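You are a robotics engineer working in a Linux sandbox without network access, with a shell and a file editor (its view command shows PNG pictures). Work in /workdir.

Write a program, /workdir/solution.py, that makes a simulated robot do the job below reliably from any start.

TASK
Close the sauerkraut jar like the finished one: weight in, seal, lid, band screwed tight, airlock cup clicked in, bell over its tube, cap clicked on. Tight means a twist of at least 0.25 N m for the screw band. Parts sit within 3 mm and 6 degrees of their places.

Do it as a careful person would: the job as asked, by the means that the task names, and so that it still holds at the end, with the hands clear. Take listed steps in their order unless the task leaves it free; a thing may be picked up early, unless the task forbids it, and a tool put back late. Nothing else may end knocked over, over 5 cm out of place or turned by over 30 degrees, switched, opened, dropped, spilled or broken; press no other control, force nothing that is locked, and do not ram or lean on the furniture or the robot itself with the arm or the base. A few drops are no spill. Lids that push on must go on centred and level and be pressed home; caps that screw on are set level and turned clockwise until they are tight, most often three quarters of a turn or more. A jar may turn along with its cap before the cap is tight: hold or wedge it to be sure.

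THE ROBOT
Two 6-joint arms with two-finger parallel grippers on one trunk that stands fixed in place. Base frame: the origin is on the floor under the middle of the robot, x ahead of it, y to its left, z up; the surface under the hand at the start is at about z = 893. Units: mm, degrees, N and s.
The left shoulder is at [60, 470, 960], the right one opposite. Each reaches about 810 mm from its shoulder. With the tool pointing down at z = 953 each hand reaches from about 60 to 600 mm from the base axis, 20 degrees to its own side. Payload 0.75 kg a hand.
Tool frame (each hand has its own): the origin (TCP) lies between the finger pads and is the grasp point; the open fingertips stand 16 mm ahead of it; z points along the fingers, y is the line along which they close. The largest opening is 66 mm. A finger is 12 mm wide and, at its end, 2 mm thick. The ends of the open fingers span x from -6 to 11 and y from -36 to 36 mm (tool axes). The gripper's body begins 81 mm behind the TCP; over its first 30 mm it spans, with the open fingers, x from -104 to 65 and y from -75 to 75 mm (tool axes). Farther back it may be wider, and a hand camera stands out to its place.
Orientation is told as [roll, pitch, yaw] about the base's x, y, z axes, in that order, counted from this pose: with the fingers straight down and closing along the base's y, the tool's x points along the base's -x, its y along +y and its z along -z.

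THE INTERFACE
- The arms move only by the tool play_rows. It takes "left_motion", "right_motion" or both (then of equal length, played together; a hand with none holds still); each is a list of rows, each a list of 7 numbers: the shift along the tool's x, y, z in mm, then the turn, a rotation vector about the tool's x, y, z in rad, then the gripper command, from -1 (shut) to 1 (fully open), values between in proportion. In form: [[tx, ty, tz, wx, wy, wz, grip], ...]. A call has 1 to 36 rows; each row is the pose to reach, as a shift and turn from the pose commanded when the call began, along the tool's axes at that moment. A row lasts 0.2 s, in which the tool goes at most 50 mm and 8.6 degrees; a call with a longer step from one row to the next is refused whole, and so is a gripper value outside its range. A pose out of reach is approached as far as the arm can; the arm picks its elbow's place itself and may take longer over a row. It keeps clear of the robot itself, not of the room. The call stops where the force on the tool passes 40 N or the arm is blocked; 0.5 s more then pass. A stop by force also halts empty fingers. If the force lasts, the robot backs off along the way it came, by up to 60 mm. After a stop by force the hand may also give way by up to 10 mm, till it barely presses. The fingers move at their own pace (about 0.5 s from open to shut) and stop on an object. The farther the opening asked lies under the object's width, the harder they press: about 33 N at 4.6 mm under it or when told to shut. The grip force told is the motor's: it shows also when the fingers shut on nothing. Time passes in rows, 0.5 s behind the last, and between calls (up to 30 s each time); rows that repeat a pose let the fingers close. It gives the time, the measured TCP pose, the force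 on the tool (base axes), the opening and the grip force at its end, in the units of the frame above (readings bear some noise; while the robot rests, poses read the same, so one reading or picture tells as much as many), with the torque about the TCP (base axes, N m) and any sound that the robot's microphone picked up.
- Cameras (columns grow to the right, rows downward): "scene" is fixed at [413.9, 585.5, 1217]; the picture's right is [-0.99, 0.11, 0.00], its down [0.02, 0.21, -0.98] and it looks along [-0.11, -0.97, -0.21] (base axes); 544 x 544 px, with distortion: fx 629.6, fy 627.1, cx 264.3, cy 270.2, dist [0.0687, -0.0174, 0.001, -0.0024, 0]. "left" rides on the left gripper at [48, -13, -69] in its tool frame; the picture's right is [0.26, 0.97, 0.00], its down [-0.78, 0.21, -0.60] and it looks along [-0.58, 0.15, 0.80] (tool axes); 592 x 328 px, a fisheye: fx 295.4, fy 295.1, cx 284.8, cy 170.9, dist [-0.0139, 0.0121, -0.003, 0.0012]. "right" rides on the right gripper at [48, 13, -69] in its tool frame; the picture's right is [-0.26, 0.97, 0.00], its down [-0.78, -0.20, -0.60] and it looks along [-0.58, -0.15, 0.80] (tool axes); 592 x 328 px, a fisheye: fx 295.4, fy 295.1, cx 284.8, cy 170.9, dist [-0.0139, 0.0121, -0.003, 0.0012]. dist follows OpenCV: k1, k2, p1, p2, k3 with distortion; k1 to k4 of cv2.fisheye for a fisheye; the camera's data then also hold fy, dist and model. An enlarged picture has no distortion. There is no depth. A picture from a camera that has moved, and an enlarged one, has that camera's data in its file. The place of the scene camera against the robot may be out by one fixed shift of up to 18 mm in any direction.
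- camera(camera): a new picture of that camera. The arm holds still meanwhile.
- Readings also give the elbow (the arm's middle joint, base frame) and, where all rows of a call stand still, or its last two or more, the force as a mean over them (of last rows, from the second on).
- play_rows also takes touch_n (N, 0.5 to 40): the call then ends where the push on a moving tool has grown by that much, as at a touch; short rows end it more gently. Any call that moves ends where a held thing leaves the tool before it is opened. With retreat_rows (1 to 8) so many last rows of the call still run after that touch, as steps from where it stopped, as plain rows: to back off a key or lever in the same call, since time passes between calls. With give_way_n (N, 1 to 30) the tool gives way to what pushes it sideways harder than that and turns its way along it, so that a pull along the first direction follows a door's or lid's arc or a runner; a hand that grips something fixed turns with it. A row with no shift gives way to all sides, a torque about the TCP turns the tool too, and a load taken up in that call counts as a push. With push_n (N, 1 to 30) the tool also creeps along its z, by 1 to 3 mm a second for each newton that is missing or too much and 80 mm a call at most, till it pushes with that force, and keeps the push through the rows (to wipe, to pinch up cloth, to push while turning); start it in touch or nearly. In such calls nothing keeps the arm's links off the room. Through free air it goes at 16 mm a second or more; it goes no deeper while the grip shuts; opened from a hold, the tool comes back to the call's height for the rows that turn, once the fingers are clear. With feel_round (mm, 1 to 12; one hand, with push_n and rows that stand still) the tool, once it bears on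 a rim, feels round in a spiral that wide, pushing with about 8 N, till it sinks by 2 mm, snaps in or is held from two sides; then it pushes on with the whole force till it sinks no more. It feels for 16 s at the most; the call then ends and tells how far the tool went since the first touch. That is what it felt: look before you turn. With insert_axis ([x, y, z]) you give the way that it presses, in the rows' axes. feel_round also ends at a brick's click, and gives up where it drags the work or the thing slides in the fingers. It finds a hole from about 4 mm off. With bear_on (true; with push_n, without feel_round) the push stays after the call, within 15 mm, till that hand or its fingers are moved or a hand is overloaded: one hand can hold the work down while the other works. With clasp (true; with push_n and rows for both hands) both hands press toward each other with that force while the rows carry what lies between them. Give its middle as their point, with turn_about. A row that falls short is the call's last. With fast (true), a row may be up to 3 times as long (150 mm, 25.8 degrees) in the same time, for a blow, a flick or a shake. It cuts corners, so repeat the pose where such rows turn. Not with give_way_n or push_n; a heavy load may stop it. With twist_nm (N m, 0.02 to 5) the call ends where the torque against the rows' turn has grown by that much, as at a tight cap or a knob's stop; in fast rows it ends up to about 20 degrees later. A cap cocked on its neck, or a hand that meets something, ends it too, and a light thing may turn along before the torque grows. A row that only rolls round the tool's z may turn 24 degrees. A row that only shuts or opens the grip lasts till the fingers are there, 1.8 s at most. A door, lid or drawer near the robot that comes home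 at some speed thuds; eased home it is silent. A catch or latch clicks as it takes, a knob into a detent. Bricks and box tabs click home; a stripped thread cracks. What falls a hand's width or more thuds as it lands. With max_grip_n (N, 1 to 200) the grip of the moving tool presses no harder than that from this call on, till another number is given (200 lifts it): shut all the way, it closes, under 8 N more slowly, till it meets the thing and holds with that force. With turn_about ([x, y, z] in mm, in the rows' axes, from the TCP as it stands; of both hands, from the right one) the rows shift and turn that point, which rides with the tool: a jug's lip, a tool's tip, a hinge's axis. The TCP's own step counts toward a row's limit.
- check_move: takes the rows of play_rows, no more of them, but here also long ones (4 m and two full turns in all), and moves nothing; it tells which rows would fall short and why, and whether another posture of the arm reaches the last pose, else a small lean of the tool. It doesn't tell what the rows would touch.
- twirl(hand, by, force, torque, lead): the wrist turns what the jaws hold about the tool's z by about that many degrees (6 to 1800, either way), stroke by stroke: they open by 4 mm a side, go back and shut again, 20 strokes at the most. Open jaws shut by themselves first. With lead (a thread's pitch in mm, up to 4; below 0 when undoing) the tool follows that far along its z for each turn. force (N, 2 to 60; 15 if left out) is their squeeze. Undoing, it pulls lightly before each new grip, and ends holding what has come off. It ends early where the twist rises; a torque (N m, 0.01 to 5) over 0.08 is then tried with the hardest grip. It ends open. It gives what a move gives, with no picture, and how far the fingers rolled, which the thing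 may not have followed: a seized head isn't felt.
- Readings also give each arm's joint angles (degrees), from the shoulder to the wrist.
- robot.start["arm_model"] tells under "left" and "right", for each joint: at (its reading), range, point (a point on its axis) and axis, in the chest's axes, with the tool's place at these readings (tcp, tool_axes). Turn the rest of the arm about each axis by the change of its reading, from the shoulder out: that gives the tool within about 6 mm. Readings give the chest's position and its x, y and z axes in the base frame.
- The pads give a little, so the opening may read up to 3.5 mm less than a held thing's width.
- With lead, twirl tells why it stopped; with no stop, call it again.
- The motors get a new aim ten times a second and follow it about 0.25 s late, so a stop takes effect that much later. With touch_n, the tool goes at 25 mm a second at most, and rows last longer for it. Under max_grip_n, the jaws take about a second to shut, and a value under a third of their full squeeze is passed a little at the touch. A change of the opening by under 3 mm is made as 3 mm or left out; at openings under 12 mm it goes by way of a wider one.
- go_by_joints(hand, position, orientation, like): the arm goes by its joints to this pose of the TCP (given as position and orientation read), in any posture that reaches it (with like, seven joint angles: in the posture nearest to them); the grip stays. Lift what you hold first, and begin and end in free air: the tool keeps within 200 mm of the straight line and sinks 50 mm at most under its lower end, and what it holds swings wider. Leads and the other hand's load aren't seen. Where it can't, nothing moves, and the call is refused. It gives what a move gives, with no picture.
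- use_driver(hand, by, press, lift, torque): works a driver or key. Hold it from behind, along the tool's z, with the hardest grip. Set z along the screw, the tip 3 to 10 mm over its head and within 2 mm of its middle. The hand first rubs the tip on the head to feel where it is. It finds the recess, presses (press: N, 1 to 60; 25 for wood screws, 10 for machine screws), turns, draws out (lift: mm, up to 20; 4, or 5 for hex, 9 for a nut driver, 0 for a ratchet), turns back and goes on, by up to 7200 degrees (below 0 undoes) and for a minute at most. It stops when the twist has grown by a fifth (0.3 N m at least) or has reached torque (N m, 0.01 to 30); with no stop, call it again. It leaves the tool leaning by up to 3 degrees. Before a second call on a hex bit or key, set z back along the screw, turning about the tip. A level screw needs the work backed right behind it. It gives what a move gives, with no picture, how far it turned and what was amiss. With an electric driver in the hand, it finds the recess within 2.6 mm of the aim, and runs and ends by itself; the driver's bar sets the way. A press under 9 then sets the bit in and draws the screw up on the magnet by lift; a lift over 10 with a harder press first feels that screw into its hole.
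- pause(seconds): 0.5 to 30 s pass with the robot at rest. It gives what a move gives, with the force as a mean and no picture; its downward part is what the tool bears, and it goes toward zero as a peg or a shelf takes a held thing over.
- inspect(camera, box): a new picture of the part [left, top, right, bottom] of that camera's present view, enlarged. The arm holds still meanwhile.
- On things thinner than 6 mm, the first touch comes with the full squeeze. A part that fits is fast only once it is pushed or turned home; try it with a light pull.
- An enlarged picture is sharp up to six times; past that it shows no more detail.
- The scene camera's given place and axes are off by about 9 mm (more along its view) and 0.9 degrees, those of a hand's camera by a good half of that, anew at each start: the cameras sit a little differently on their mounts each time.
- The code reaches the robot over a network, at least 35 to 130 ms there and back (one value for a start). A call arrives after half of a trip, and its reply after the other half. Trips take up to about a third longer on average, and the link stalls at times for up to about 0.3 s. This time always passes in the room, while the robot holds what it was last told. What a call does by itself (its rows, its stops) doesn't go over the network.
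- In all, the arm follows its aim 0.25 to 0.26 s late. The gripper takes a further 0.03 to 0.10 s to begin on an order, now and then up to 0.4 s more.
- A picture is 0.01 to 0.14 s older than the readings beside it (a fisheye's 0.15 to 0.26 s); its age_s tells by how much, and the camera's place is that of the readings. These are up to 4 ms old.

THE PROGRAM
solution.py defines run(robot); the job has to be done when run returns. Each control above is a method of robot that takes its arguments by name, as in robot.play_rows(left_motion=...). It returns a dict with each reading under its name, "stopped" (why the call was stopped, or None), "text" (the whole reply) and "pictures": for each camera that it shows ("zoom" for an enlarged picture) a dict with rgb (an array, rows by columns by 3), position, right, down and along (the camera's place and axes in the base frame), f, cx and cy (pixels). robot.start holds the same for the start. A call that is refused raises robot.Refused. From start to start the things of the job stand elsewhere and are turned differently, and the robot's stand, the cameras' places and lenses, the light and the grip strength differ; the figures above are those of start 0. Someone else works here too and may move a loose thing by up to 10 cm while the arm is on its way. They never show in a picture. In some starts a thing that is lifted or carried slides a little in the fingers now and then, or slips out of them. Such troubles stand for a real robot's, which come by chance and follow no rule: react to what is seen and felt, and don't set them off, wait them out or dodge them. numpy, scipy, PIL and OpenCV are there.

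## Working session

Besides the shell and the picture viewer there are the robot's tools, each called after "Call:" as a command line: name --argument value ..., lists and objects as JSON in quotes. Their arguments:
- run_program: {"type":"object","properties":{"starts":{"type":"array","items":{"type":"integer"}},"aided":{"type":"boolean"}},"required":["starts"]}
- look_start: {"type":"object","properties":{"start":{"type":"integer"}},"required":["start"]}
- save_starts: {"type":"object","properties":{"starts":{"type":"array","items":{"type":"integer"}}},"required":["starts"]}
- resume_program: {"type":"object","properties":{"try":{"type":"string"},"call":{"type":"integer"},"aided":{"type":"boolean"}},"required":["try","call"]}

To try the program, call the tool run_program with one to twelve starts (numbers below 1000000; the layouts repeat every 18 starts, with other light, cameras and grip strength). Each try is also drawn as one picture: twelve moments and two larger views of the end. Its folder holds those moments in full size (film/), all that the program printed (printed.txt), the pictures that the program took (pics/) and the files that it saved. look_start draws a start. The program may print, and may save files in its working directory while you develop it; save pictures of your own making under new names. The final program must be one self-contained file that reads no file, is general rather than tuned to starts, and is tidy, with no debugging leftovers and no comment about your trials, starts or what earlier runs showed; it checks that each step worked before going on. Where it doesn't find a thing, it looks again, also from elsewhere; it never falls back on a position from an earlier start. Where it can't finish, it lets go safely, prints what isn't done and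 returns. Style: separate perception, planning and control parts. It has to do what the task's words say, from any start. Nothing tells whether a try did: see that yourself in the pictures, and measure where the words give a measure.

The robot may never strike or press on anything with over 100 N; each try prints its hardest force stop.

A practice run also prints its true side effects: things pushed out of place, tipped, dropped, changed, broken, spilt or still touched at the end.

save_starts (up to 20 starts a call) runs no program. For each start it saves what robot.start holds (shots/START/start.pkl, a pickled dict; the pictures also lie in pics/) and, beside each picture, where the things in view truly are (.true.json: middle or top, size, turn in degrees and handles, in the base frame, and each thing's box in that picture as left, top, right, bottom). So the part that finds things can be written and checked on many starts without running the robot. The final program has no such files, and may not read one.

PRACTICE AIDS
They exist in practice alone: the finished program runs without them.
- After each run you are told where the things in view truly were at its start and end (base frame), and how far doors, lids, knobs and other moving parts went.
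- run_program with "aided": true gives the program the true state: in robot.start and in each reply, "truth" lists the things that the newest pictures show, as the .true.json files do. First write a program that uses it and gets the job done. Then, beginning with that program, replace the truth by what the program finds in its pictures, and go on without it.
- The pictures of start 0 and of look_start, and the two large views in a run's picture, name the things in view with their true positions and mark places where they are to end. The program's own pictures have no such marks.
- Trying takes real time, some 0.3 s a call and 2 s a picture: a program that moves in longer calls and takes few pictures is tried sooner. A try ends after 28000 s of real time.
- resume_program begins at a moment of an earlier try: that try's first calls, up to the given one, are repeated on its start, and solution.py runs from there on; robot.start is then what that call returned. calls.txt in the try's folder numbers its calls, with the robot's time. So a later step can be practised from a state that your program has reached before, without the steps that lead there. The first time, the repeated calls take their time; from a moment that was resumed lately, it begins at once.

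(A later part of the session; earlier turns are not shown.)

```bash
cd /workdir; cat src/c_perception.py
```

```text
# ================================================================ perception

class View:
    """An enlarged (pinhole) picture, with the pose of its camera."""

    def __init__(self, picture, pose, white=1.0):
        self.rgb = np.asarray(picture["rgb"], np.uint8)
        self.f, self.centre = picture["f"], np.array([picture["cx"], picture["cy"]])
        self.pose, self.white = pose, white
        self.size = np.array(self.rgb.shape[1::-1])
        self.smooth = cv2.GaussianBlur(self.rgb.astype(np.float32), (0, 0), 0.9)
        self.maps = {}

    def project(self, points):
        q = self.pose.local(points)
        return self.centre + self.f * q[..., :2] / np.maximum(q[..., 2:], 1e-3)

    def rays(self, pixels):
        q = (np.asarray(pixels, float) - self.centre) / self.f
        return unit(np.concatenate([q, np.ones(q.shape[:-1] + (1,))], -1)) @ self.pose.R.T

    def inside(self, pixels, margin=0):
        return np.all((pixels >= margin) & (pixels <= self.size - 1 - margin), axis=-1)

    def sample(self, image, pixels):
        pixels = np.asarray(pixels, np.float32)
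        return cv2.remap(image, pixels[..., 0], pixels[..., 1], cv2.INTER_LINEAR, borderMode=cv2.BORDER_REPLICATE)

    def cast(self):
        """The picture's colour cast, from its bright, nearly grey pixels; None if it has too few."""
        pixels = self.smooth[::4, ::4].reshape(-1, 3)
        top = pixels.max(1)
        grey = pixels[(top > 110) & (top < 248) & (pixels.min(1) > 0.75 * top)]
        return np.median(grey / grey.mean(1, keepdims=True), axis=0) if len(grey) > 1500 else None

    def likeness(self, colour):
        """Per pixel, from 0 to 1, how well it fits a part's colour."""
        if "hsv" not in self.maps:
            self.maps["hsv"] = cv2.cvtColor((self.smooth / (255 * self.white)).astype(np.float32), cv2.COLOR_RGB2HSV)
        if colour not in self.maps:
            hue, saturation, value = COLOURS[colour]
            h, s, v = cv2.split(self.maps["hsv"])
            fit = within(s, *saturation, 0.35 * saturation[0] or 0.08) * within(np.minimum(v, 1), *value, 0.08)
            if hue:
                fit *= within((h - np.mean(hue) + 180) % 360 - 180, -np.ptp(hue) / 2, np.ptp(hue) / 2, 6)
            self.maps[colour] = fit.astype(np.float32)
        return self.maps[colour]


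class WideView(View):
    """A whole fisheye picture."""

    def __init__(self, picture, pose, white=1.0):
        super().__init__(picture, pose, white)
        self.dist = picture["dist"]

    def project(self, points):
        return fisheye_pixels(self.pose.local(points), self.f, self.centre, self.dist)

    def rays(self, pixels):
        q = (np.asarray(pixels, float) - self.centre) / self.f
        angle = bent = np.linalg.norm(q, axis=-1, keepdims=True)
        for _ in range(3):
            angle = bent / fisheye_gain(angle, self.dist)
        return np.concatenate([unit(q) * np.sin(angle), np.cos(angle)], -1) @ self.pose.R.T

    def covered(self, things, grow):
        """The pixels that these things cover, or nearly."""
        grid = np.mgrid[:self.size[0]:3, :self.size[1]:3].T + 1
        rays, depth = self.rays(grid.reshape(-1, 2)), np.full(grid.size // 2, np.inf)
        for thing in things:
            depth = np.minimum(depth, thing.depth(self.pose.p[None], rays, clear=True))
        mask = cv2.dilate(np.isfinite(depth).reshape(grid.shape[:2]).astype(np.uint8), np.ones((2 * grow + 1,) * 2))
        return np.kron(mask, np.ones((3, 3), np.uint8))[:self.size[1], :self.size[0]] > 0


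def fisheye_gain(angle, dist):
    square = np.minimum(angle, 1.2) ** 2
    return 1 + square * (dist[0] + square * (dist[1] + square * (dist[2] + square * dist[3])))


def fisheye_pixels(points, f, centre, dist):
    off_axis = np.hypot(points[..., 0], points[..., 1]) + 1e-9
    angle = np.arctan2(off_axis, points[..., 2])
    return centre + points[..., :2] * (f * angle * fisheye_gain(angle, dist) / off_axis)[..., None]


def within(x, low, high, soft):
    return np.clip(np.minimum(x - low, high - x) / soft + 1, 0, 1)


class Fingers:
    """The two fingers as convex blocks that hide things."""

    def __init__(self, pose, opening):
        self.planes = [ConvexHull(pose.apply(corners)).equations - (0, 0, 0, 0.7)
                       for corners in both_fingers(FINGER_BLOCK, opening)]

    def depth(self, origins, directions, clear=False):
        depth = np.full(len(directions), np.inf)
        for planes in self.planes:
            slope = directions @ planes[:, :3].T
            t = -(origins @ planes[:, :3].T + planes[:, 3]) / np.where(np.abs(slope) < 1e-9, 1e-9, slope)
            enter, leave = np.where(slope < 0, t, 0).max(1), np.where(slope >= 0, t, np.inf).min(1)
            depth = np.where(enter < leave, np.minimum(depth, enter), depth)
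        return depth


def nearest(things, eye, directions):
    """How far rays go before one of these things stops them."""
    return np.min([np.full(len(directions), np.inf)] + [thing.depth(eye[None], directions) for thing in things], axis=0)


class Outline:
    """The edge points of a body that a view should show."""

    def __init__(self, view, body, others, spacing=7):
        frame, eye = body.frame(), view.pose.p
        step = max(0.7, spacing * np.linalg.norm(body.point(body.height) - eye) / view.f)
        rows = []
        for k, shape in enumerate(body.shapes):
            points, tangents, outward, faces, contour, ids = shape.edges(frame.local(eye), step)
            rows.append((frame.apply(points), tangents @ frame.R.T, outward @ frame.R.T,
                         np.array(shape.colours, "U8")[faces], contour, ids + np.sign(ids + .5) * 100 * k))
        points, tangents, outward, colours, contour, ids = (np.concatenate(part) for part in zip(*rows))
        pixels = view.project(points)
        along = unit(view.project(points + 0.01 * tangents) - pixels)
        normals = np.c_[-along[:, 1], along[:, 0]]
        normals *= np.where(np.sum(normals * (view.project(points + 0.01 * outward) - pixels), 1) < 0, -1, 1)[:, None]
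        lifted = points + 0.25 * outward - eye
        keep = view.inside(pixels, 4) & (view.pose.local(points)[:, 2] > 10)
        keep &= nearest([body, *others], eye, unit(lifted)) > np.linalg.norm(lifted, axis=1) - 0.3
        border = contour & np.isinf(body.depth(eye[None], view.rays(pixels + 3 * normals), clear=True))
        self.points, self.pixels, self.normals, self.colours, self.border, self.ids = (
            part[keep] for part in (points, pixels, normals, colours, border, ids))


def edge_peaks(view, pixels, normals, reach, faint=0.035):
    """Edges that cross the lines through these pixels: offsets (px), trust from 0 to 1, and the lines' pixels."""
    steps = np.arange(-reach - 2, reach + 3)
    lines = pixels[:, None] + steps[None, :, None] * normals[:, None]
    along = np.c_[-normals[:, 1], normals[:, 0]][:, None]
    strips = [np.log(view.sample(view.smooth, lines + k * along) + 20) for k in (-3, -1.5, 0, 1.5, 3)]
    mean = np.mean(strips, axis=0)
    contrast = np.linalg.norm(mean[:, 2:] - mean[:, :-2], axis=2)
    sideways = np.linalg.norm(strips[4] - strips[0], axis=2)[:, 1:-1] / 3
    strength = np.maximum(contrast - sideways, 0) * view.inside(lines[:, 1:-1], 1)
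    before, here, after = strength[:, :-2], strength[:, 1:-1], strength[:, 2:]
    offsets = steps[2:-2] + np.clip(0.5 * (before - after) / np.minimum(before - 2 * here + after, -1e-6), -1, 1)
    return offsets, ((here >= before) & (here > after)) * here ** 2 / (here ** 2 + faint ** 2), lines[:, 2:-2]


def likeliest(offsets, trust):
    """Of the edges on each line, the best one near the line's middle."""
    reach = offsets.shape[1] // 2
    best = np.argmax(trust * np.exp(-0.5 * (np.arange(-reach, reach + 1) / (0.6 * reach)) ** 2), axis=1)
    rows = np.arange(len(best))
    return offsets[rows, best], trust[rows, best]


def find_edges(view, outline, reach):
    """For each outline point, the offset to the likeliest edge of the right colour, and the trust in it."""
    faint, floor = (0.018, 0.6) if "ice" in outline.colours else (0.035, 0.1)
    offsets, trust, lines = edge_peaks(view, outline.pixels, outline.normals, reach, faint)
    for colour in set(outline.colours) - {"glass"}:
        rows = outline.colours == colour
        inner, outer = (view.sample(view.likeness(colour), lines[rows] + k * outline.normals[rows][:, None])
                        for k in (-3, 3))
        trust[rows] *= np.where(outline.border[rows][:, None], (floor + (1 - floor) * inner) * (1 - 0.6 * outer),
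                                0.6 * (floor + (1 - floor) * np.maximum(inner, outer)))
    return likeliest(offsets, trust)


def offset_rates(view, points, normals):
    """How fast each point's picture moves along its normal (px) as the point moves (mm)."""
    q = view.pose.local(points)
    rates = np.c_[normals, -np.sum(normals * q[:, :2], 1) / q[:, 2]] * view.f / q[:, 2:]
    return rates @ view.pose.R.T


def robust_step(rates, offsets, trust, reach, prior, back):
    """The change of parameters that best explains edge offsets, and its covariance."""
    change, noise = np.zeros(rates.shape[1]), 0.7 + 0.6 * reach
    for scale in (reach, 0.6 * reach, 0.4 * reach, 0.3 * reach):
        weight = trust / (1 + ((offsets - rates @ change) / scale) ** 2) ** 2 / noise ** 2
        matrix = rates.T @ (rates * weight[:, None]) + prior
        change = np.linalg.solve(matrix, rates.T @ (weight * offsets) + prior @ back)
    return change, np.linalg.inv(matrix)


class Fit(Body):
    """A body as found in a view, with the share of its outline that the picture bears out."""
    support, score, seen, cov = 0.0, 0.0, 0, 1e4 * np.eye(5)

    def pivot(self):
        return self.point(0.75 * self.height)


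class Doubt:
    """How far a guess may be off: shifts (mm) along some axes and turns (degrees) about them."""

    def __init__(self, shift, tilt, axes=np.eye(3)):
        self.shift = axes @ np.diag(np.broadcast_to(shift, 3) ** -2.0) @ axes.T
        self.tilt = axes @ np.diag(np.radians(np.broadcast_to(tilt, 3)) ** -2.0) @ axes.T

    def weights(self, sideways):
        return block_diag(self.shift, sideways.T @ self.tilt @ sideways)


def refine(view, guess, doubt, others=(), start=None, reaches=(16, 12, 8, 6, 4, 3, 3)):
    """Fit a body's pose to the edges in a view. The guess serves as a prior."""
    fit = Fit(guess.shapes, (start or guess).base, (start or guess).axis)
    height = 0.75 * guess.height
    for reach in reaches:
        outline = Outline(view, fit, others)
        if len(outline.points) < 12:
            return Fit(fit.shapes, fit.base, fit.axis)
        offsets, trust = find_edges(view, outline, reach)
        pivot, sideways = fit.pivot(), np.array(across(fit.axis)).T
        rates = offset_rates(view, outline.points, outline.normals)
        rates = np.c_[rates, np.cross(outline.points - pivot, rates) @ sideways]
        back = np.r_[guess.point(height) - pivot, np.cross(fit.axis, guess.axis) @ sideways]
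        change, cov = robust_step(rates, offsets, trust, reach, doubt.weights(sideways), back)
        axis = turn(sideways @ change[3:]) @ fit.axis
        fit = Fit(fit.shapes, pivot + change[:3] - height * axis, axis)
        good = np.minimum(trust / 0.35, 1) * (np.abs(offsets - rates @ change) < 1.5)
        fit.seen, fit.score, fit.cov = int(outline.border.sum()), float(good.mean()), cov
        fit.support = float(good[outline.border].mean()) if fit.seen >= 12 else fit.score
    return fit


def best_fit(view, guess, doubt, others=(), start=None, thorough=False):
    """Fit a body; if the fit is weak, or where asked, also from some places nearby."""
    scale = view.f / np.linalg.norm(guess.middle() - view.pose.p)
    reach = int(np.clip(3.5 * scale, 12, 26))
    best = refine(view, guess, doubt, others, start, (reach, 3 * reach // 4, reach // 2, 6, 4, 3, 3))
    if thorough or best.support < 0.6:
        along = unit(guess.middle() - view.pose.p)
        for way in (best.axis, unit(np.cross(best.axis, along) + 1e-6), 1.5 * along):
            for side in (-2, 2):
                fit = refine(view, guess, doubt, others, Body(best.shapes, best.base + side * way, best.axis), (8, 6, 4, 3, 3))
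                best = max(best, fit, key=lambda entry: entry.score)
    return best


def acquire(view, guess, others=(), within_mm=25.0, scales=(0.88, 0.94, 1, 1.06, 1.13)):
    """Slide the body's silhouette over the picture to where its colours are."""
    cell, eye = 6, view.pose.p
    count = view.size[0] // cell
    distance = np.linalg.norm(guess.middle() - eye)
    reach = int(np.ceil(within_mm * view.f / distance / cell))
    pad = min(reach, count // 3)

    def grid(margin):
        return view.rays((np.mgrid[-margin:count + margin, -margin:count + margin].T.reshape(-1, 2) + 0.5) * cell - 0.5)

    shown, rays = (nearest(others, eye, grid(0)) > distance).reshape(count, count), grid(pad)
    shifts = np.mgrid[-reach:reach + 1, -reach:reach + 1].T
    best = (-np.inf, guess)
    for scale in scales:
        body = Body(guess.shapes, guess.base + (scale - 1) * (guess.middle() - eye), guess.axis)
        frame, shape, score = body.frame(), body.shapes[0], 0
        depth, face = shape.hits(frame.local(eye)[None], rays @ frame.R)
        for colour in set(shape.colours) - {"white"}:
            mask = np.isfinite(depth) & (np.array(shape.colours)[face] == colour)
            mask = mask.reshape(count + 2 * pad, -1).astype(np.float32)
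            rim = cv2.dilate(mask, np.ones((7, 7))) - mask
            fit = cv2.resize(view.likeness(colour)[:count * cell, :count * cell], (count, count),
                             interpolation=cv2.INTER_AREA)
            for evidence, template in ((2 * fit - 1, mask), (-fit, rim)):
                padded = np.pad(evidence * shown, reach + pad).astype(np.float32)
                score = score + cv2.matchTemplate(padded, template, cv2.TM_CCORR)
        score = score - 0.05 * np.abs(score).max() * (np.sum(shifts ** 2, -1) / reach ** 2 + ((scale - 1) / 0.15) ** 2)
        at = np.unravel_index(np.argmax(score), score.shape)
        if score[at] > best[0]:
            moved = eye + view.rays(view.project(body.middle()) + cell * shifts[at]) * distance * scale
            best = (score[at], Body(guess.shapes, body.base + moved - body.middle(), guess.axis))
    return best[1]


def blobs(view, name, table):
    """Places where a thing may stand on the table, going by patches of its colour, the likeliest first."""
    colour, height, size = PATCHES[name]
    mask = (view.likeness(colour) > 0.5) & ~view.covered([view.fingers], 1)
    count, _, stats, centres = cv2.connectedComponentsWithStats(cv2.morphologyEx(mask.astype(np.uint8), cv2.MORPH_CLOSE, np.ones((3, 3))))
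    found = []
    for (_, _, width, tall, area), centre in zip(stats[1:], centres[1:]):
        ray = view.rays(centre)
        distance = (table + height - view.pose.p[2]) / min(ray[2], -0.1)
        ratio = np.sqrt(area) * distance / view.f / size
        if 0.5 < ratio < 1.45 and distance < 560 and area > 0.25 * max(width, tall) ** 2:
            found.append((abs(np.log(ratio)), view.pose.p + distance * ray))
    return [place for _, place in sorted(found, key=lambda entry: entry[0])]


def fit_mount(shots, mount):
    """Where a hand's camera sits, from (view, opening) pairs of its fingertips; also the share of edges found."""
    counts = (14, 1, 5, 14)
    runs = np.diff(FINGER_OUTLINE, axis=0)
    line = np.concatenate([corner + run * ((np.arange(n) + 0.5) / n)[:, None]
                           for corner, run, n in zip(FINGER_OUTLINE, runs, counts)])
    tangents = np.concatenate(both_fingers(np.repeat(runs, counts, axis=0), 0))
    sides = np.repeat([1, -1], len(line))[:, None]

    def outline(view, opening, pose):
        view.pose = pose
        points = np.concatenate(both_fingers(line, opening))
        pixels = view.project(points)
        along = unit(view.project(points + 0.01 * tangents) - pixels)
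        return points, pixels, np.c_[-along[:, 1], along[:, 0]] * sides

    def darker_inside(view, pixels, normals, distance):
        inner, outer = (np.log(view.sample(view.smooth, pixels + k * normals).max(-1) + 20) for k in (-distance, distance))
        return np.clip(outer - inner, -0.6, 0.6) * view.inside(pixels, distance)

    shifts = np.mgrid[-18:18.1:1.5, -18:18.1:1.5, -15:16:3].reshape(3, -1).T
    score = 0
    for view, opening in shots:
        points, _, normals = outline(view, opening, mount)
        score = score + darker_inside(view, view.project(points - shifts[:, None]), normals, 8).mean(1)
    pose, prior = mount.shifted(shifts[np.argmax(score)]), np.diag(np.r_[6, 6, 6, np.radians([0.4, 0.4, 0.4])] ** -2)
    for reach in (14, 10, 6, 4, 3, 3):
        rows = []
        for view, opening in shots:
            points, pixels, normals = outline(view, opening, pose)
            offsets, trust, lines = edge_peaks(view, pixels, normals, reach)
            offsets, trust = likeliest(offsets, trust * np.clip(darker_inside(view, lines, normals[:, None], 3) / 0.4, 0, 1))
            rates = offset_rates(view, points, normals)
            rows.append((-np.c_[rates, np.cross(points - pose.p, rates)], offsets, trust))
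        rates, offsets, trust = (np.concatenate(part) for part in zip(*rows))
        change, _ = robust_step(rates, offsets, trust, reach, prior, np.r_[mount.p - pose.p, turn_of(mount.R @ pose.R.T)])
        pose = Pose(pose.p + change[:3], turn(change[3:]) @ pose.R)
    return pose, float(np.mean((trust > 0.4) & (np.abs(offsets) < 1.5)))


class Camera:
    """A hand's camera: its lens, its place on the tool, and the errors of the arm that carries it."""

    def __init__(self, start, hand, kinematics):
        self.lens, self.kinematics = start["pictures"][hand], kinematics
        self.size = np.array(np.shape(self.lens["rgb"])[1::-1])
        self.nominal = read_pose(start, hand).inverse() @ camera_pose(self.lens)
        self.fitted = self.nominal
        self.errors = np.zeros(9)
        self.casts = []

    @property
    def offsets(self):
        """What each joint's reading lacks (degrees)."""
        return self.errors[:6]

    @property
    def mount(self):
        return self.fitted.turned(turn(np.radians(self.errors[6:])), FINGERTIPS)

    def white(self):
        return np.median(self.casts, axis=0) if self.casts else 1.0

    def pixels(self, tool, points):
        """Where points fall in the fisheye picture."""
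        lens = self.lens
        return fisheye_pixels((tool @ self.mount).local(points), lens["f"], (lens["cx"], lens["cy"]), lens["dist"])

    def box(self, tool, points):
        """A square of the picture, clear of its far sides, that holds as much of these points as it can."""
        pixels = self.pixels(tool, points)
        low = np.array([self.size[0] / 2 - 0.72 * self.size[1], 0])
        first, last = (np.clip(p, low, self.size - low) for p in (pixels.min(0) - 4, pixels.max(0) + 4))
        side = int(np.clip(np.max(last - first), 64, self.size[1]))
        corner = np.clip((first + last - side) / 2, low, self.size - low - side).astype(int)
        return [*corner.tolist(), *(corner + side).tolist()]

    def view(self, picture, opening, kind=View):
        view = kind(picture, None, self.white())
        view.angles = self.kinematics.solve(camera_pose(picture) @ self.nominal.inverse())[0]
        view.camera, view.opening = self, opening
        return self.locate(view)

    def locate(self, view):
        """Give a view the pose that follows from the present calibration."""
        view.tool = self.kinematics.pose(view.angles + self.offsets)
        view.pose, view.fingers = view.tool @ self.mount, Fingers(view.tool, view.opening)
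        return view


class Calibration:
    """Estimates the arms' errors, the table's height and the places of upright things from all sightings of them."""
    ERROR_SD = np.array([1.0, 0.8, 0.8, 2.0, 2.0, 2.0, 0.3, 0.3, 0.3])

    def __init__(self, cameras, table):
        self.cameras, self.first_table, self.table = cameras, table, table
        self.marks, self.heights, self.sightings = [], [], []

    def new_mark(self, point, height, height_sd):
        """A fixed point of a thing, at about this height over the table."""
        self.marks.append(np.array(point, float))
        self.heights.append((height, height_sd))
        return len(self.marks) - 1

    def add(self, mark, view, fit, upright=True):
        R, distance = view.pose.R, np.linalg.norm(fit.pivot() - view.pose.p)
        cov = R.T @ (2 * fit.cov[:3, :3]) @ R + (0.5 ** 2 + (0.003 * distance) ** 2) * np.eye(3)
        point = view.pose.local(fit.pivot())
        cov += 0.008 ** 2 * np.outer(point, point)
        tilt = 2 * np.trace(fit.cov[3:, 3:]) + np.radians(0.4) ** 2 if upright else 1e6
        self.sightings.append((view.camera, view.angles, mark, point, R.T @ fit.axis, cov, tilt))

    def solve(self, rounds=1):
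        first = 9 * len(self.cameras) + 1
        for _ in range(rounds):
            size = first + 3 * len(self.marks)
            prior = np.r_[np.tile(self.ERROR_SD, len(self.cameras)), 4.0, np.full(size - first, 100.0)] ** -2.0
            matrix, pull = np.diag(prior), np.zeros(size)
            pull[:first] = prior[:first] * np.r_[-np.ravel([c.errors for c in self.cameras]), self.first_table - self.table]
            for k, (mark, (height, sd)) in enumerate(zip(self.marks, self.heights)):
                at, rate = [first - 1, first + 3 * k + 2], np.array([-1.0, 1.0])
                matrix[np.ix_(at, at)] += np.outer(rate, rate) / sd ** 2
                pull[at] -= rate * (mark[2] - self.table - height) / sd ** 2
            for camera, angles, mark, point, axis, cov, tilt in self.sightings:
                points, axes, tool = camera.kinematics.chain(angles + camera.offsets)
                pose = tool @ camera.mount
                point, axis = pose.apply(point), pose.R @ axis
                spins, pivots = np.radians(np.r_[axes, tool.R.T]), np.r_[points, [tool.apply(FINGERTIPS)] * 3]
                rates = np.c_[np.r_[np.cross(spins, point - pivots).T, np.cross(spins, axis).T[:2]], -np.eye(5, 3)]
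                miss, weight = np.r_[point - self.marks[mark], axis[:2]], np.eye(5) / tilt
                weight[:3, :3] = np.linalg.inv(pose.R @ cov @ pose.R.T)
                weight /= 1 + miss @ weight @ miss / 12
                at = np.r_[9 * self.cameras.index(camera) + np.arange(9), first + 3 * mark + np.arange(3)]
                matrix[np.ix_(at, at)] += rates.T @ weight @ rates
                pull[at] -= rates.T @ weight @ miss
            change = np.linalg.solve(matrix, pull)
            for k, camera in enumerate(self.cameras):
                camera.errors += change[9 * k:9 * k + 9]
            self.table += change[first - 1]
            for mark, shift in zip(self.marks, change[first:].reshape(-1, 3)):
                mark += shift
```

```bash
cd /workdir; cat src/d_planning.py
```

```text
# ================================================================ planning

class Space:
    """What an arm must keep clear of: the table, known bodies, and a map of whatever else stands about."""
    CORNER, CELL, CELLS = np.array([150.0, -600.0]), 5.0, (150, 240, 60)

    def __init__(self, table):
        self.table, self.bodies, self.field, self.bare = table, {}, None, None

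    @classmethod
    def cells(cls):
        return cls.CORNER + (np.mgrid[:cls.CELLS[0], :cls.CELLS[1]].transpose(1, 2, 0) + 0.5) * cls.CELL

    def set_map(self, heights, surface):
        """Take a map of heights over the table, and of where the table is, with one entry for each cell."""
        self.bare = self.CELL * ndimage.distance_transform_edt(np.pad(surface & (heights == 0), 1))[1:-1, 1:-1]
        free = (np.arange(self.CELLS[2]) + 0.5) * self.CELL > heights[..., None]
        free[0, 0, 0] = False
        self.field = (self.CELL * (ndimage.distance_transform_edt(free) - 0.5)).astype(np.float32)

    def distance(self, points, skip=()):
        """How near these points come to anything but the table and the skipped bodies."""
        least = 60.0
        if self.field is not None:
            cells = (points - np.r_[self.CORNER, self.table]) / self.CELL - 0.5
            least = min(least, ndimage.map_coordinates(self.field, cells.T, order=1, mode="nearest").min())
        for name, body in self.bodies.items():
            if name not in skip:
                offset = points - body.middle()
                along = offset @ body.axis
                out = np.sqrt(np.maximum(np.sum(offset ** 2, 1) - along ** 2, 0)) - body.radius
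                along = np.abs(along) - body.height / 2
                least = min(least, (np.hypot(np.maximum(out, 0), np.maximum(along, 0))
                                    + np.minimum(np.maximum(out, along), 0)).min())
        return float(least)

    def spots(self, radius, skip=()):
        """Places on the table with this much bare table all round, and how much each has."""
        cells, room = self.cells()[::4, ::4].reshape(-1, 2), self.bare[::4, ::4].ravel()
        for name, body in self.bodies.items():
            if name not in skip:
                rim = body.hull(8)[:, :2]
                room = np.minimum(room, np.linalg.norm(cells[:, None] - rim, axis=2).min(1))
                room[np.linalg.norm(cells - body.middle()[:2], axis=1) < body.radius] = 0
        return np.c_[cells, np.full(len(cells), self.table)][room >= radius], room[room >= radius]

    def clearance(self, kinematics, angles, opening, target=(), load=None):
        """Room (mm) round an arm and its load. The fingers may touch the target bodies."""
        joints, _, tool = kinematics.chain(angles)
        hand = tool.apply(HAND_POINTS)
        forearm = joints[2] + np.linspace(0, 1, 10)[:, None] * (joints[4] - joints[2])
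        front = np.concatenate(both_fingers(FINGER_POINTS, opening) + ([load.hull()] if load else []))
        front = tool.apply(front)
        room = min(self.distance(hand), self.distance(front, target), self.distance(forearm) - 32,
                   hand[:, 2].min() - self.table + 3)
        if target:
            return min(room, 8 * (front[:2 * len(FINGER_POINTS), 2].min() - self.table))
        return min(room, front[:, 2].min() - self.table)


def raised(kinematics, angles, height):
    """Joint angles with the tool higher up, and drawn in as far as that takes."""
    pose = kinematics.pose(angles).shifted(height * UP)
    wrist = pose.apply(kinematics.wrist) - kinematics.shoulder
    reach, limit = np.hypot(*wrist[:2]), np.sqrt(max((kinematics.span - 12) ** 2 - wrist[2] ** 2, 150 ** 2))
    if reach > limit:
        pose = pose.shifted((limit / reach - 1) * wrist * (1, 1, 0))
    low, high = kinematics.range.T
    return np.clip(kinematics.solve(pose)[0], np.maximum(low + 4, (-180, -180, -180, -180, 14, -180)), high - 4)


def joint_line(kinematics, start, goal, shift=30.0):
    """Evenly spaced joint angles from start to goal, the first left out."""
    coarse = [kinematics.pose(start + share * (goal - start)) for share in np.linspace(0, 1, 5)]
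    gaps = np.array([a.gap(b) for a, b in zip(coarse, coarse[1:])]).max(0) * 4
    count = int(max(1, np.ceil(gaps[0] / shift), np.ceil(gaps[1] / 7), np.ceil(np.abs(goal - start).max() / 9)))
    return [start + k / count * (goal - start) for k in range(1, count + 1)]


def plan_route(space, kinematics, start, goal, opening, load=None, margin=22.0):
    """Joint angles that lead from start to goal over the things in between; None if no way is found."""
    def room(angles):
        return space.clearance(kinematics, angles, opening, load=load)

    ends = [(kinematics.pose(angles), min(room(angles) - 2, margin)) for angles in (start, goal)]

    def worst(corners):
        least = np.inf
        for a, b in zip(corners, corners[1:]):
            for angles in joint_line(kinematics, a, b, 14.0):
                pose = kinematics.pose(angles)
                wanted = min([margin] + [at_end + 0.12 * np.dot(end.gap(pose), (1, 2)) for end, at_end in ends])
                least = min(least, room(angles) - wanted)
                if least < -8:
                    return least
        return least

    lower = min(end.p[2] for end, _ in ends)
    best = (-8, None)
    for lift in (0, 40, 80, 120, 160, 200, 250):
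        vias = [raised(kinematics, angles, max(lower + lift - end.p[2], min(lift, 30)))
                for angles, (end, _) in zip((start, goal), ends)]
        corners = [start, *(vias if lift else ()), goal]
        score = worst(corners)
        if score > best[0]:
            best = (score, corners)
        if score >= 0:
            break
    corners = best[1]
    return corners and [angles for a, b in zip(corners, corners[1:]) for angles in joint_line(kinematics, a, b)]


class Hold:
    """How a part is taken: its width there, the squeeze (N), and the places along its axis."""

    def __init__(self, width, squeeze, places, leans):
        self.width, self.squeeze, self.places, self.leans = width, squeeze, places, leans
        self.opening = min(FULL_OPENING, width + 14)


# For standing parts the place is the height of the fingertips; for lying ones the lean is toward the foot.
STANDING_HOLDS = {
    "weight": Hold(14.5, 25, [14], range(0, 37, 6)),
    "seal": Hold(54.0, 6, [3], range(0, 49, 6)),
    "lid": Hold(21.8, 20, [11], range(0, 55, 6)),
    "band": Hold(62.2, 25, [5], range(0, 49, 6)),
    "cup": Hold(34.0, 20, [48], range(0, 49, 6)),
    "bell": Hold(20.9, 10, [21], range(0, 49, 6)),
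    "cap": Hold(39.8, 14, [3], range(0, 49, 6)),
}
LYING_HOLDS = {"cup": Hold(34.0, 20, [45, 35, 55], range(0, 49, 12))}
SHIFTING_HOLDS = {"cup": [Hold(34.0, 20, [40, 28, 55], range(-48, 0, 12)), Hold(10.0, 20, [7.5], range(-48, 0, 12))]}
PAD = np.array([3.0, 0.0, 12.0])
STAND_OFF = np.array([8.0, 0.0, -46.0])


def lies(body):
    return abs(body.axis[2]) < 0.7


def resting_frame(body):
    """A frame at the foot of a thing on the table; it turns with a thing that lies."""
    return Pose(body.base, spin(UP, heading_of(body.axis) if lies(body) else 0))


def upright_grasp(body, height, axes):
    """The tool's pose for taking a standing part with these axes and the fingertips at this height."""
    pose = Pose(body.base - axes @ PAD, axes)
    lowest = pose.apply([(8.2, 0, 16), (-1.8, 0, 16)])[:, 2].min()
    return pose.shifted((body.base[2] + height - lowest) * UP)


def grasp_groups(body, hold, outward):
    """Lists of (cost, pose) for taking a part; within a list it sits alike in the fingers."""
    for rank, place in enumerate(hold.places):
        for lean in hold.leans:
            for side in (0, 180):
                if lies(body):
                    axes = tool_axes(heading_of(-body.axis), lean, side)
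                    pose = Pose(body.point(place) - axes @ (PAD - (0, 0, 1)), axes)
                    if body.distance(pose.apply(FINGER_POINTS + (0, hold.width / 2 + 1, 0))).min() > 0.8:
                        yield [(2 * rank + 0.1 * abs(abs(lean) - 24) + 0.2 * abs(roll),
                                pose.turned(spin(body.axis, roll), body.base)) for roll in range(-40, 41, 8)]
                else:
                    yield [(0.25 * lean + 0.04 * abs(swing) + side / 18,
                            upright_grasp(body, place, tool_axes(outward + swing, lean, side)))
                           for swing in range(-90, 91, 15)]


def stand_off(pose, share=1.0):
    """The pose from which the tool comes to a grasp, with the part in view."""
    return pose @ Pose(share * STAND_OFF)


def posture_cost(space, kinematics, poses, opening, target, load=None):
    """Low where the poses are well within reach and have room; infinite where they don't."""
    ease = min(kinematics.ease(pose) for pose in poses)
    if ease < 0:
        return np.inf
    room = np.inf
    for pose in poses:
        room = min(room, space.clearance(kinematics, kinematics.solve(pose)[0], opening, target, load))
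        if room < 4:
            return np.inf
    return 0.4 * max(25 - ease, 0) + 0.12 * max(20 - room, 0) ** 2


def righted(axes, load):
    """The tool axes nearest to these that have the load upright."""
    return shortest_turn(axes @ load.axis, UP) @ axes


def setting_poses(space, kinematics, load, axes, seat, opening, stack):
    """(cost, pose) for each heading in which a load, held with these tool axes, can be set upright on a seat."""
    axes = righted(axes, load)
    outward = heading_of(seat - kinematics.shoulder) - heading_of(axes[:, 2] - 0.01 * axes[:, 0])
    found = []
    for swing in range(-75, 76, 15):
        R = spin(UP, outward + swing) @ axes
        pose = Pose(seat - R @ load.base, R)
        cost = posture_cost(space, kinematics, [pose, pose.shifted(32 * UP)], opening, stack, load)
        found.append((cost + 0.05 * abs(swing), pose))
    return sorted(found, key=lambda entry: entry[0])


class Grasp:
    """A way to take a part, kept in the part's resting frame."""

    def __init__(self, cost, arm, hold, body, pose):
        self.cost, self.arm, self.hold = cost, arm, hold
        self.relative = resting_frame(body).inverse() @ pose

    def pose(self, body):
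        return resting_frame(body) @ self.relative


def grasp_cost(space, kinematics, pose, hold, name):
    return posture_cost(space, kinematics, [pose, stand_off(pose), pose.shifted(20 * UP)], hold.opening, (name,))


def plan_grasps(space, arms, name, seat=None, stack=()):
    """The ways to take a part, best first. With a seat, only those that let it be set there."""
    body, found = space.bodies[name], []
    holds = [STANDING_HOLDS[name]]
    if lies(body):
        holds = [LYING_HOLDS[name]] + (SHIFTING_HOLDS[name] if seat is None else [])
    for arm, hold in itertools.product(arms, holds):
        kinematics = arm.kinematics
        for group in grasp_groups(body, hold, heading_of(body.base - kinematics.shoulder)):
            cost, pose = min(((cost + grasp_cost(space, kinematics, pose, hold, name), pose) for cost, pose in group),
                             key=lambda entry: entry[0])
            if np.isfinite(cost) and seat is not None:
                cost += setting_poses(space, kinematics, body.carried(pose.inverse()), pose.R, seat, hold.opening,
                                      stack + (name,))[0][0]
            if np.isfinite(cost):
                found.append(Grasp(cost, arm, hold, body, pose))
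    return sorted(found, key=lambda grasp: grasp.cost)


def plan_landings(space, name, grasp):
    """(cost, body, pose) for handy places on the table where a part taken with this grasp can be put down."""
    body, kinematics, found = space.bodies[name], grasp.arm.kinematics, []
    spots, room = space.spots(np.hypot(body.radius, lies(body) * body.height / 2) + 16, (name,))
    costs = (0.3 * np.maximum(75 - room, 0) + 0.01 * np.linalg.norm(spots - body.base, axis=1)
             + 0.08 * np.abs(np.linalg.norm((spots - kinematics.shoulder)[:, :2], axis=1) - 450))
    taken = []
    for k in np.argsort(costs):
        if len(taken) < 10 and all(np.linalg.norm(spots[k] - other) > 35 for other in taken):
            taken.append(spots[k])
            outward = heading_of(spots[k] - kinematics.shoulder) - heading_of(body.base - kinematics.shoulder)
            for swing in range(-180, 180, 30):
                move = Pose().turned(spin(UP, outward + swing), body.middle()).shifted((spots[k] - body.middle()) * (1, 1, 0))
                there, pose = body.carried(move), move @ grasp.pose(body)
                cost = costs[k] + grasp_cost(space, kinematics, pose, grasp.hold, name) + 0.01 * abs(swing)
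                if lies(body):
                    cost += 0.08 * angle_between(there.axis, (kinematics.shoulder - spots[k]) * (1, 1, 0))
                if np.isfinite(cost):
                    found.append((cost, there, pose))
    return sorted(found, key=lambda entry: entry[0])


def plan_staging(space, arms, name, seat, stack):
    """(cost, grasp, pose) to move a part to a place from which it can be taken to its seat; None if there is none."""
    body, best = space.bodies[name], None
    for grasp in plan_grasps(space, arms, name)[:4]:
        for cost, there, pose in plan_landings(space, name, grasp)[:3]:
            space.bodies[name] = there
            onward = plan_grasps(space, [grasp.arm], name, seat, stack) or plan_grasps(space, arms, name, seat, stack)
            space.bodies[name] = body
            if onward and (best is None or grasp.cost + 0.3 * cost + onward[0].cost < best[0]):
                best = (grasp.cost + 0.3 * cost + onward[0].cost, grasp, pose)
            if onward and onward[0].cost < 12:
                return best
    return best
```

```bash
cd /workdir; cat src/e_control.py src/f_task.py
```

```text
# ================================================================ control

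class Slack:
    """How far each joint stays behind its command: a sag, plus friction against its last motion."""
    FRICTION = np.array([0.2, 0.65, 0.5, 0.25, 0.33, 0.25])

    def __init__(self):
        self.state = np.c_[np.zeros(6), self.FRICTION]
        self.cov = np.array([np.diag([0.4, 0.3 * f]) ** 2 for f in self.FRICTION])

    def doubt(self, degrees):
        self.cov[:, 0, 0] += degrees ** 2

    def learn(self, lag, ways, moved):
        """Take in the lag after a move; only joints that slid tell anything."""
        for i in np.flatnonzero(ways * moved > 0.12):
            rate = np.array([1.0, ways[i]])
            gain = self.cov[i] @ rate / (rate @ self.cov[i] @ rate + 0.11 ** 2)
            self.state[i] += gain * (lag[i] - rate @ self.state[i])
            self.cov[i] -= np.outer(gain, rate @ self.cov[i])
        self.state[:, 1] = np.clip(self.state[:, 1], 0.3 * self.FRICTION, 2 * self.FRICTION)

    def lead(self, ways):
        return self.state[:, 0] + ways * self.state[:, 1]


class Arm:
    """Moves one arm in true (calibrated) coordinates."""
    ROWS = 36
    STIFFNESS = np.array([43.0, 255.0, 230.0, 40.0, 55.0, 10.0])  # N m per radian

    def __init__(self, robot, hand):
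        self.robot, self.hand, self.reply = robot, hand, robot.start
        self.kinematics = Kinematics(robot.start, hand)
        self.camera = Camera(robot.start, hand, self.kinematics)
        self.command, self.slack = read_pose(robot.start, hand), Slack()
        self.opening, self.load, self.adrift, self.clicks = FULL_OPENING, None, False, 0
        self.side = 1 if hand == "left" else -1

    def reading(self, name):
        return self.reply[f"{self.hand}_{name}"]

    @property
    def angles(self):
        return self.kinematics.solve(read_pose(self.reply, self.hand))[0] + self.camera.offsets

    @property
    def pose(self):
        return self.kinematics.pose(self.angles)

    @property
    def width(self):
        return self.reading("grip_width")

    def send(self, poses, **options):
        """Play poses of the robot's own reckoning as rows. Returns why it stopped, or None."""
        grip = float(np.clip(2 * self.opening / FULL_OPENING - 1, -1, 1))
        for first in range(0, len(poses), self.ROWS):
            part, back = poses[first:first + self.ROWS], self.command.inverse()
            rows = [[*step.p.tolist(), *turn_of(step.R).tolist(), grip] for step in (back @ pose for pose in part)]
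            self.reply = self.robot.play_rows(**{self.hand + "_motion": rows}, **options)
            self.command = part[-1]
            self.clicks += "click" in self.reply["text"]
            if self.reply["stopped"]:
                # The robot's aim is now somewhere near the place it has got to; the next free move tells where.
                self.command, self.adrift = read_pose(self.reply, self.hand), True
                return self.reply["stopped"]
        return None

    def follow(self, path, rest=True, **options):
        """Go through a list of joint angles, leading each joint by its slack. Returns why it stopped, or None."""
        start = last = self.angles
        ways, turned_at, aims = np.zeros(6), start.copy(), []
        for angles in path:
            new = np.where(np.abs(angles - last) > 0.03, np.sign(angles - last), ways)
            turned_at = np.where(new != ways, last, turned_at)
            last = np.where(np.abs(angles - last) > 0.03, angles, last)
            ways = new
            aims.append(angles - self.camera.offsets + self.slack.lead(ways))
        lead = self.slack.lead(ways)
        if rest:
            aims += [aims[-1], aims[-1], path[-1] - self.camera.offsets + self.slack.lead(0.3 * ways)]
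        poses = [self.command]
        for aim in aims:
            poses += steps(poses[-1], self.kinematics.pose(aim), 45, 8)
        stopped = self.send(poses[1:], **options)
        self.slack.doubt(min(0.3, 0.02 + 0.01 * np.abs(self.angles - start).max()))
        if self.adrift and not stopped and not self.load and self.opening > self.width - 1:
            self.command = self.kinematics.pose(self.angles - self.camera.offsets + self.slack.lead(0.3 * ways))
            self.adrift = False
        elif not stopped and not self.adrift:
            self.slack.learn(path[-1] + lead - self.angles, ways, self.angles - turned_at)
        return stopped

    def slide(self, *goals, speed=20, **options):
        """Go straight to each of these poses, by at most speed mm a row."""
        poses = [self.pose]
        for goal in goals:
            poses += steps(poses[-1], goal, speed, min(6, 0.6 * speed))
        return self.follow([self.kinematics.solve(pose)[0] for pose in poses[1:]], **options)

    def settle(self, goal, point=FINGERTIPS, tolerance=0.7, tries=5):
        """Nudge the joints till a point of the tool is where the goal has it. Returns the miss (mm)."""
        for attempt in range(tries + 1):
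            pose = self.pose
            miss = np.r_[goal.apply(point) - pose.apply(point), np.degrees(turn_of(goal.R @ pose.R.T))]
            if attempt == tries or np.linalg.norm(miss[:3]) < tolerance and np.linalg.norm(miss[3:]) < 1.5:
                return float(np.linalg.norm(miss[:3]))
            change = joint_nudge(self.kinematics.rates(self.angles, point), miss)
            before = self.angles
            self.follow([before + change])
            stuck = (change != 0) & ((self.angles - before) * np.sign(change) < 0.06)
            self.slack.state[stuck, 0] += 0.1 * np.sign(change[stuck])

    def bear(self, rest, force, point, rows=4):
        """From a command at rest, wind up the joints' springs so that a point of the tool bears with a force."""
        torques = np.degrees(self.kinematics.rates(self.angles, point)[:3].T @ force) / 1000
        start, goal = self.kinematics.solve(self.command)[0], self.kinematics.solve(rest)[0] + np.degrees(torques / self.STIFFNESS)
        rows = max(rows, int(np.abs(goal - start).max() / 3))
        return self.send([self.kinematics.pose(start + (goal - start) * k / rows) for k in range(1, rows + 1)])

    def grip(self, opening, **options):
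        self.opening = opening
        self.send([self.command] * 2, **options)

    def look(self, points):
        """An enlarged picture of the space round these points."""
        picture = self.robot.inspect(camera=self.hand, box=self.camera.box(self.pose, points))["pictures"]["zoom"]
        return self.camera.view(picture, self.width)

    def look_round(self):
        """The camera's whole picture."""
        view = self.camera.view(self.robot.camera(camera=self.hand)["pictures"][self.hand], self.width, WideView)
        cast = view.cast()
        if cast is not None:
            self.camera.casts.append(cast)
            view.white = self.camera.white()
        return view


def steps(start, goal, shift, angle):
    """Evenly spaced poses from one pose to another, the first left out."""
    distance, turned = start.gap(goal)
    count = int(max(1, np.ceil(distance / shift), np.ceil(turned / angle)))
    return [start.toward(goal, k / count) for k in range(1, count + 1)]


def joint_nudge(rates, miss):
    """Small joint changes that take out a miss, by as few joints as will do: each one that moves adds its own error."""
    weights = np.array([1, 1, 1, 0.5, 0.5, 0.5])
    rates, miss = rates * weights[:, None], miss * weights
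    best = (miss @ miss, np.zeros(6))
    for code in range(1, 64):
        used = [i for i in range(6) if code >> i & 1]
        change = np.zeros(6)
        change[used] = np.linalg.solve(rates[:, used].T @ rates[:, used] + 0.05 * np.eye(len(used)), rates[:, used].T @ miss)
        cost = np.sum((rates @ change - miss) ** 2) + 0.08 ** 2 * np.sum(rates[:, used] ** 2)
        if cost < best[0]:
            best = (cost, change)
    return best[1]


# ================================================================ the job

class Trouble(Exception):
    """A step did not go as planned."""


def trace(*words):
    pass


def show(view, fit, others, label):
    pass


class Scene:
    """Where the things are, kept up to date from the hands' pictures."""

    def __init__(self, cameras, table):
        self.calibration, self.space = Calibration(cameras, table), Space(table)
        self.bodies, self.marks = self.space.bodies, {}

    @property
    def table(self):
        return self.calibration.table

    def forget(self, name):
        self.bodies.pop(name, None)
        self.marks.pop(name, None)

    def hiders(self, view, name, near, load=None):
        """What may hide a thing at a place from a view."""
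        eye, things = view.pose.p, [view.fingers] + ([load.carried(view.tool)] if load else [])
        for other, body in self.bodies.items():
            apart = np.linalg.norm(np.cross(body.middle() - eye, unit(near.middle() - eye)))
            if other != name and apart < body.radius + near.radius + (body.height + near.height) / 2 + 10:
                things.append(body)
        return things

    def measure(self, arm, name, guess, spread=3.0, view=None):
        """Look at a thing that is within spread (mm) of a guess; returns the view and the fit."""
        if view is None:
            view = arm.look(guess.middle() + (guess.hull() - guess.middle()) * (1.1 + spread / guess.radius))
        others = self.hiders(view, name, guess, arm.load)
        start = acquire(view, guess, others, spread) if spread > 3 else guess
        doubt = Doubt((spread, spread, 0.5 * spread), (1, 1, 8)) if lies(guess) else Doubt(spread, 4)
        fit = best_fit(view, guess, doubt, others, start, thorough=name == "cup")
        show(view, fit, others, name)
        return view, fit

    def record(self, name, view, fit, rounds=1):
        """Take in a sighting of a thing on the table or on the jar."""
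        upright = fit.axis[2] > 0.7
        if name not in self.marks:
            on_table = fit.middle()[2] - self.table < 80
            height = (0.75 * fit.height if upright else fit.radius) if on_table else fit.pivot()[2] - self.table
            self.marks[name] = self.calibration.new_mark(fit.pivot(), height, 0.3 if on_table else 3.0)
        self.calibration.add(self.marks[name], view, fit, upright)
        self.bodies[name] = Body(fit.shapes, fit.base, UP if upright else fit.axis * (1, 1, 0))
        self.calibration.solve(rounds)
        self.space.table = self.table
        for other, mark in self.marks.items():
            body = self.bodies[other]
            body.base = self.calibration.marks[mark] - 0.75 * body.height * body.axis

    def local(self, name, view, fit):
        """The thing as it lies for the arm in the posture of this view, which counts most nearby."""
        body, before = self.bodies[name], view.pose
        pivot = (view.camera.locate(view).pose @ before.inverse()).apply(fit.pivot())
        gain = np.linalg.inv(np.eye(3) + 2 * fit.cov[:3, :3] + 0.05 * np.eye(3))
        return Body(body.shapes, body.base + gain @ (pivot - body.point(0.75 * body.height)), body.axis)


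class Job:
    """The steps of closing the jar."""

    def __init__(self, robot):
        self.robot = robot
        self.arms = [Arm(robot, hand) for hand in ("left", "right")]
        self.scene = Scene([arm.camera for arm in self.arms], 893.0)
        self.space, self.bodies = self.scene.space, self.scene.bodies
        self.stack = ("jar",)

    # ------------------------------------------------------------ getting about

    def travel(self, arm, goal):
        route = plan_route(self.space, arm.kinematics, arm.angles, arm.kinematics.solve(goal)[0], arm.width, arm.load)
        if route is None:
            raise Trouble("no free way for the %s arm" % arm.hand)
        stopped = arm.follow(route)
        if stopped:
            raise Trouble("the %s arm was stopped: %s" % (arm.hand, stopped))

    def park(self, arm):
        home = Pose(arm.kinematics.shoulder + (170, -70 * arm.side, 190), tool_axes(-20 * arm.side, 0))
        if arm.pose.gap(home)[0] > 30:
            self.travel(arm, home)

    def take_over(self, arm):
        """Clear the other arm out of this one's way."""
        for other in self.arms:
            if other is not arm:
                self.park(other)

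    def calibrate_mount(self, arm):
        shots = []
        for opening in (18.0, 42.0, FULL_OPENING):
            arm.grip(opening)
            tips = np.concatenate(both_fingers(box_points((-16, 16), (0, 14), (8, 16)), opening))
            shots.append((arm.look(arm.pose.apply(tips)), arm.width))
        mount, share = fit_mount(shots, arm.camera.nominal)
        trace("mount", arm.hand, mount.p - arm.camera.nominal.p, share)
        if share > 0.5:
            arm.camera.fitted = mount
        return share > 0.5

    def aim(self, arm, name, spread=3.0):
        """Where a thing lies as this arm sees it now."""
        view, fit = self.scene.measure(arm, name, self.bodies[name], spread)
        trace("aim", name, fit.pivot() - self.bodies[name].point(0.75 * fit.height), "tilt", angle_between(fit.axis, self.bodies[name].axis),
              "sup", fit.support, fit.score, fit.seen, np.sqrt(np.diag(fit.cov)[:3]))
        if fit.support < 0.45 or fit.seen < 20:
            return self.bodies[name]
        self.scene.record(name, view, fit)
        return self.scene.local(name, view, fit)

    def check_load(self, arm, name):
        """Measure how the part sits in the fingers."""
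        guess = arm.load.carried(arm.pose)
        view = arm.look(guess.middle() + (guess.hull() - guess.middle()) * 1.25)
        guess = arm.load.carried(view.tool)
        fit = best_fit(view, guess, Doubt((3, 0.7, 3), (2, 6, 2), view.tool.R), [view.fingers], thorough=name == "cup")
        show(view, fit, [view.fingers], "held " + name)
        trace("load", name, view.tool.R.T @ (fit.middle() - guess.middle()), "turned", angle_between(fit.axis, guess.axis),
              "sup", fit.support, fit.score, fit.seen, np.sqrt(np.diag(fit.cov)[:3]), np.degrees(np.sqrt(np.diag(fit.cov)[3:])), "w", arm.width)
        if fit.support > 0.45:
            arm.load = fit.carried(view.tool.inverse())

    def pick(self, name, grasp):
        arm, hold = grasp.arm, grasp.hold
        self.take_over(arm)
        arm.grip(FULL_OPENING, max_grip_n=200)
        self.travel(arm, stand_off(grasp.pose(self.bodies[name])))
        body = self.aim(arm, name, 8)
        arm.opening = max(hold.opening, 2 * body.radius + 6 if body.radius < 25 else 0)
        arm.slide(stand_off(grasp.pose(body), 0.45), speed=12)
        body = self.aim(arm, name)
        pose, arm.opening = grasp.pose(body), hold.opening
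        arm.settle(stand_off(pose, 0.45), tolerance=1.0)
        arm.slide(pose, speed=5)
        trace("settled", arm.settle(pose))
        arm.grip(0, max_grip_n=hold.squeeze)
        trace("grip", arm.width, arm.reading("finger_force"))
        arm.load = body.carried(arm.pose.inverse())
        self.scene.forget(name)
        arm.slide(arm.pose.shifted(20 * UP), speed=8)
        self.check_load(arm, name)

    def put_down(self, arm, name, pose, opening):
        """Lay the load on the table, with the tool near this pose."""
        held = arm.load.carried(pose)
        resting = unit(held.axis * (1, 1, 0)) if lies(held) else UP
        pose = pose.turned(shortest_turn(held.axis, resting), held.middle())
        pose = pose.shifted((self.scene.table + 0.5 - arm.load.carried(pose).hull(24)[:, 2].min()) * UP)
        self.travel(arm, pose.shifted(20 * UP))
        arm.slide(pose, speed=5)
        arm.settle(pose, arm.load.middle(), tolerance=1.0)
        self.bodies[name], arm.load = arm.load.carried(pose), None
        arm.grip(opening, max_grip_n=200)
        arm.slide(stand_off(pose), speed=10)
        arm.grip(FULL_OPENING)
        self.aim(arm, name, 8)

    def load_pose(self, arm, axes, seat):
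        """The tool's pose, near these axes, that has the load upright with its foot on a seat."""
        R = righted(axes, arm.load)
        return Pose(seat - R @ arm.load.base, R)
```

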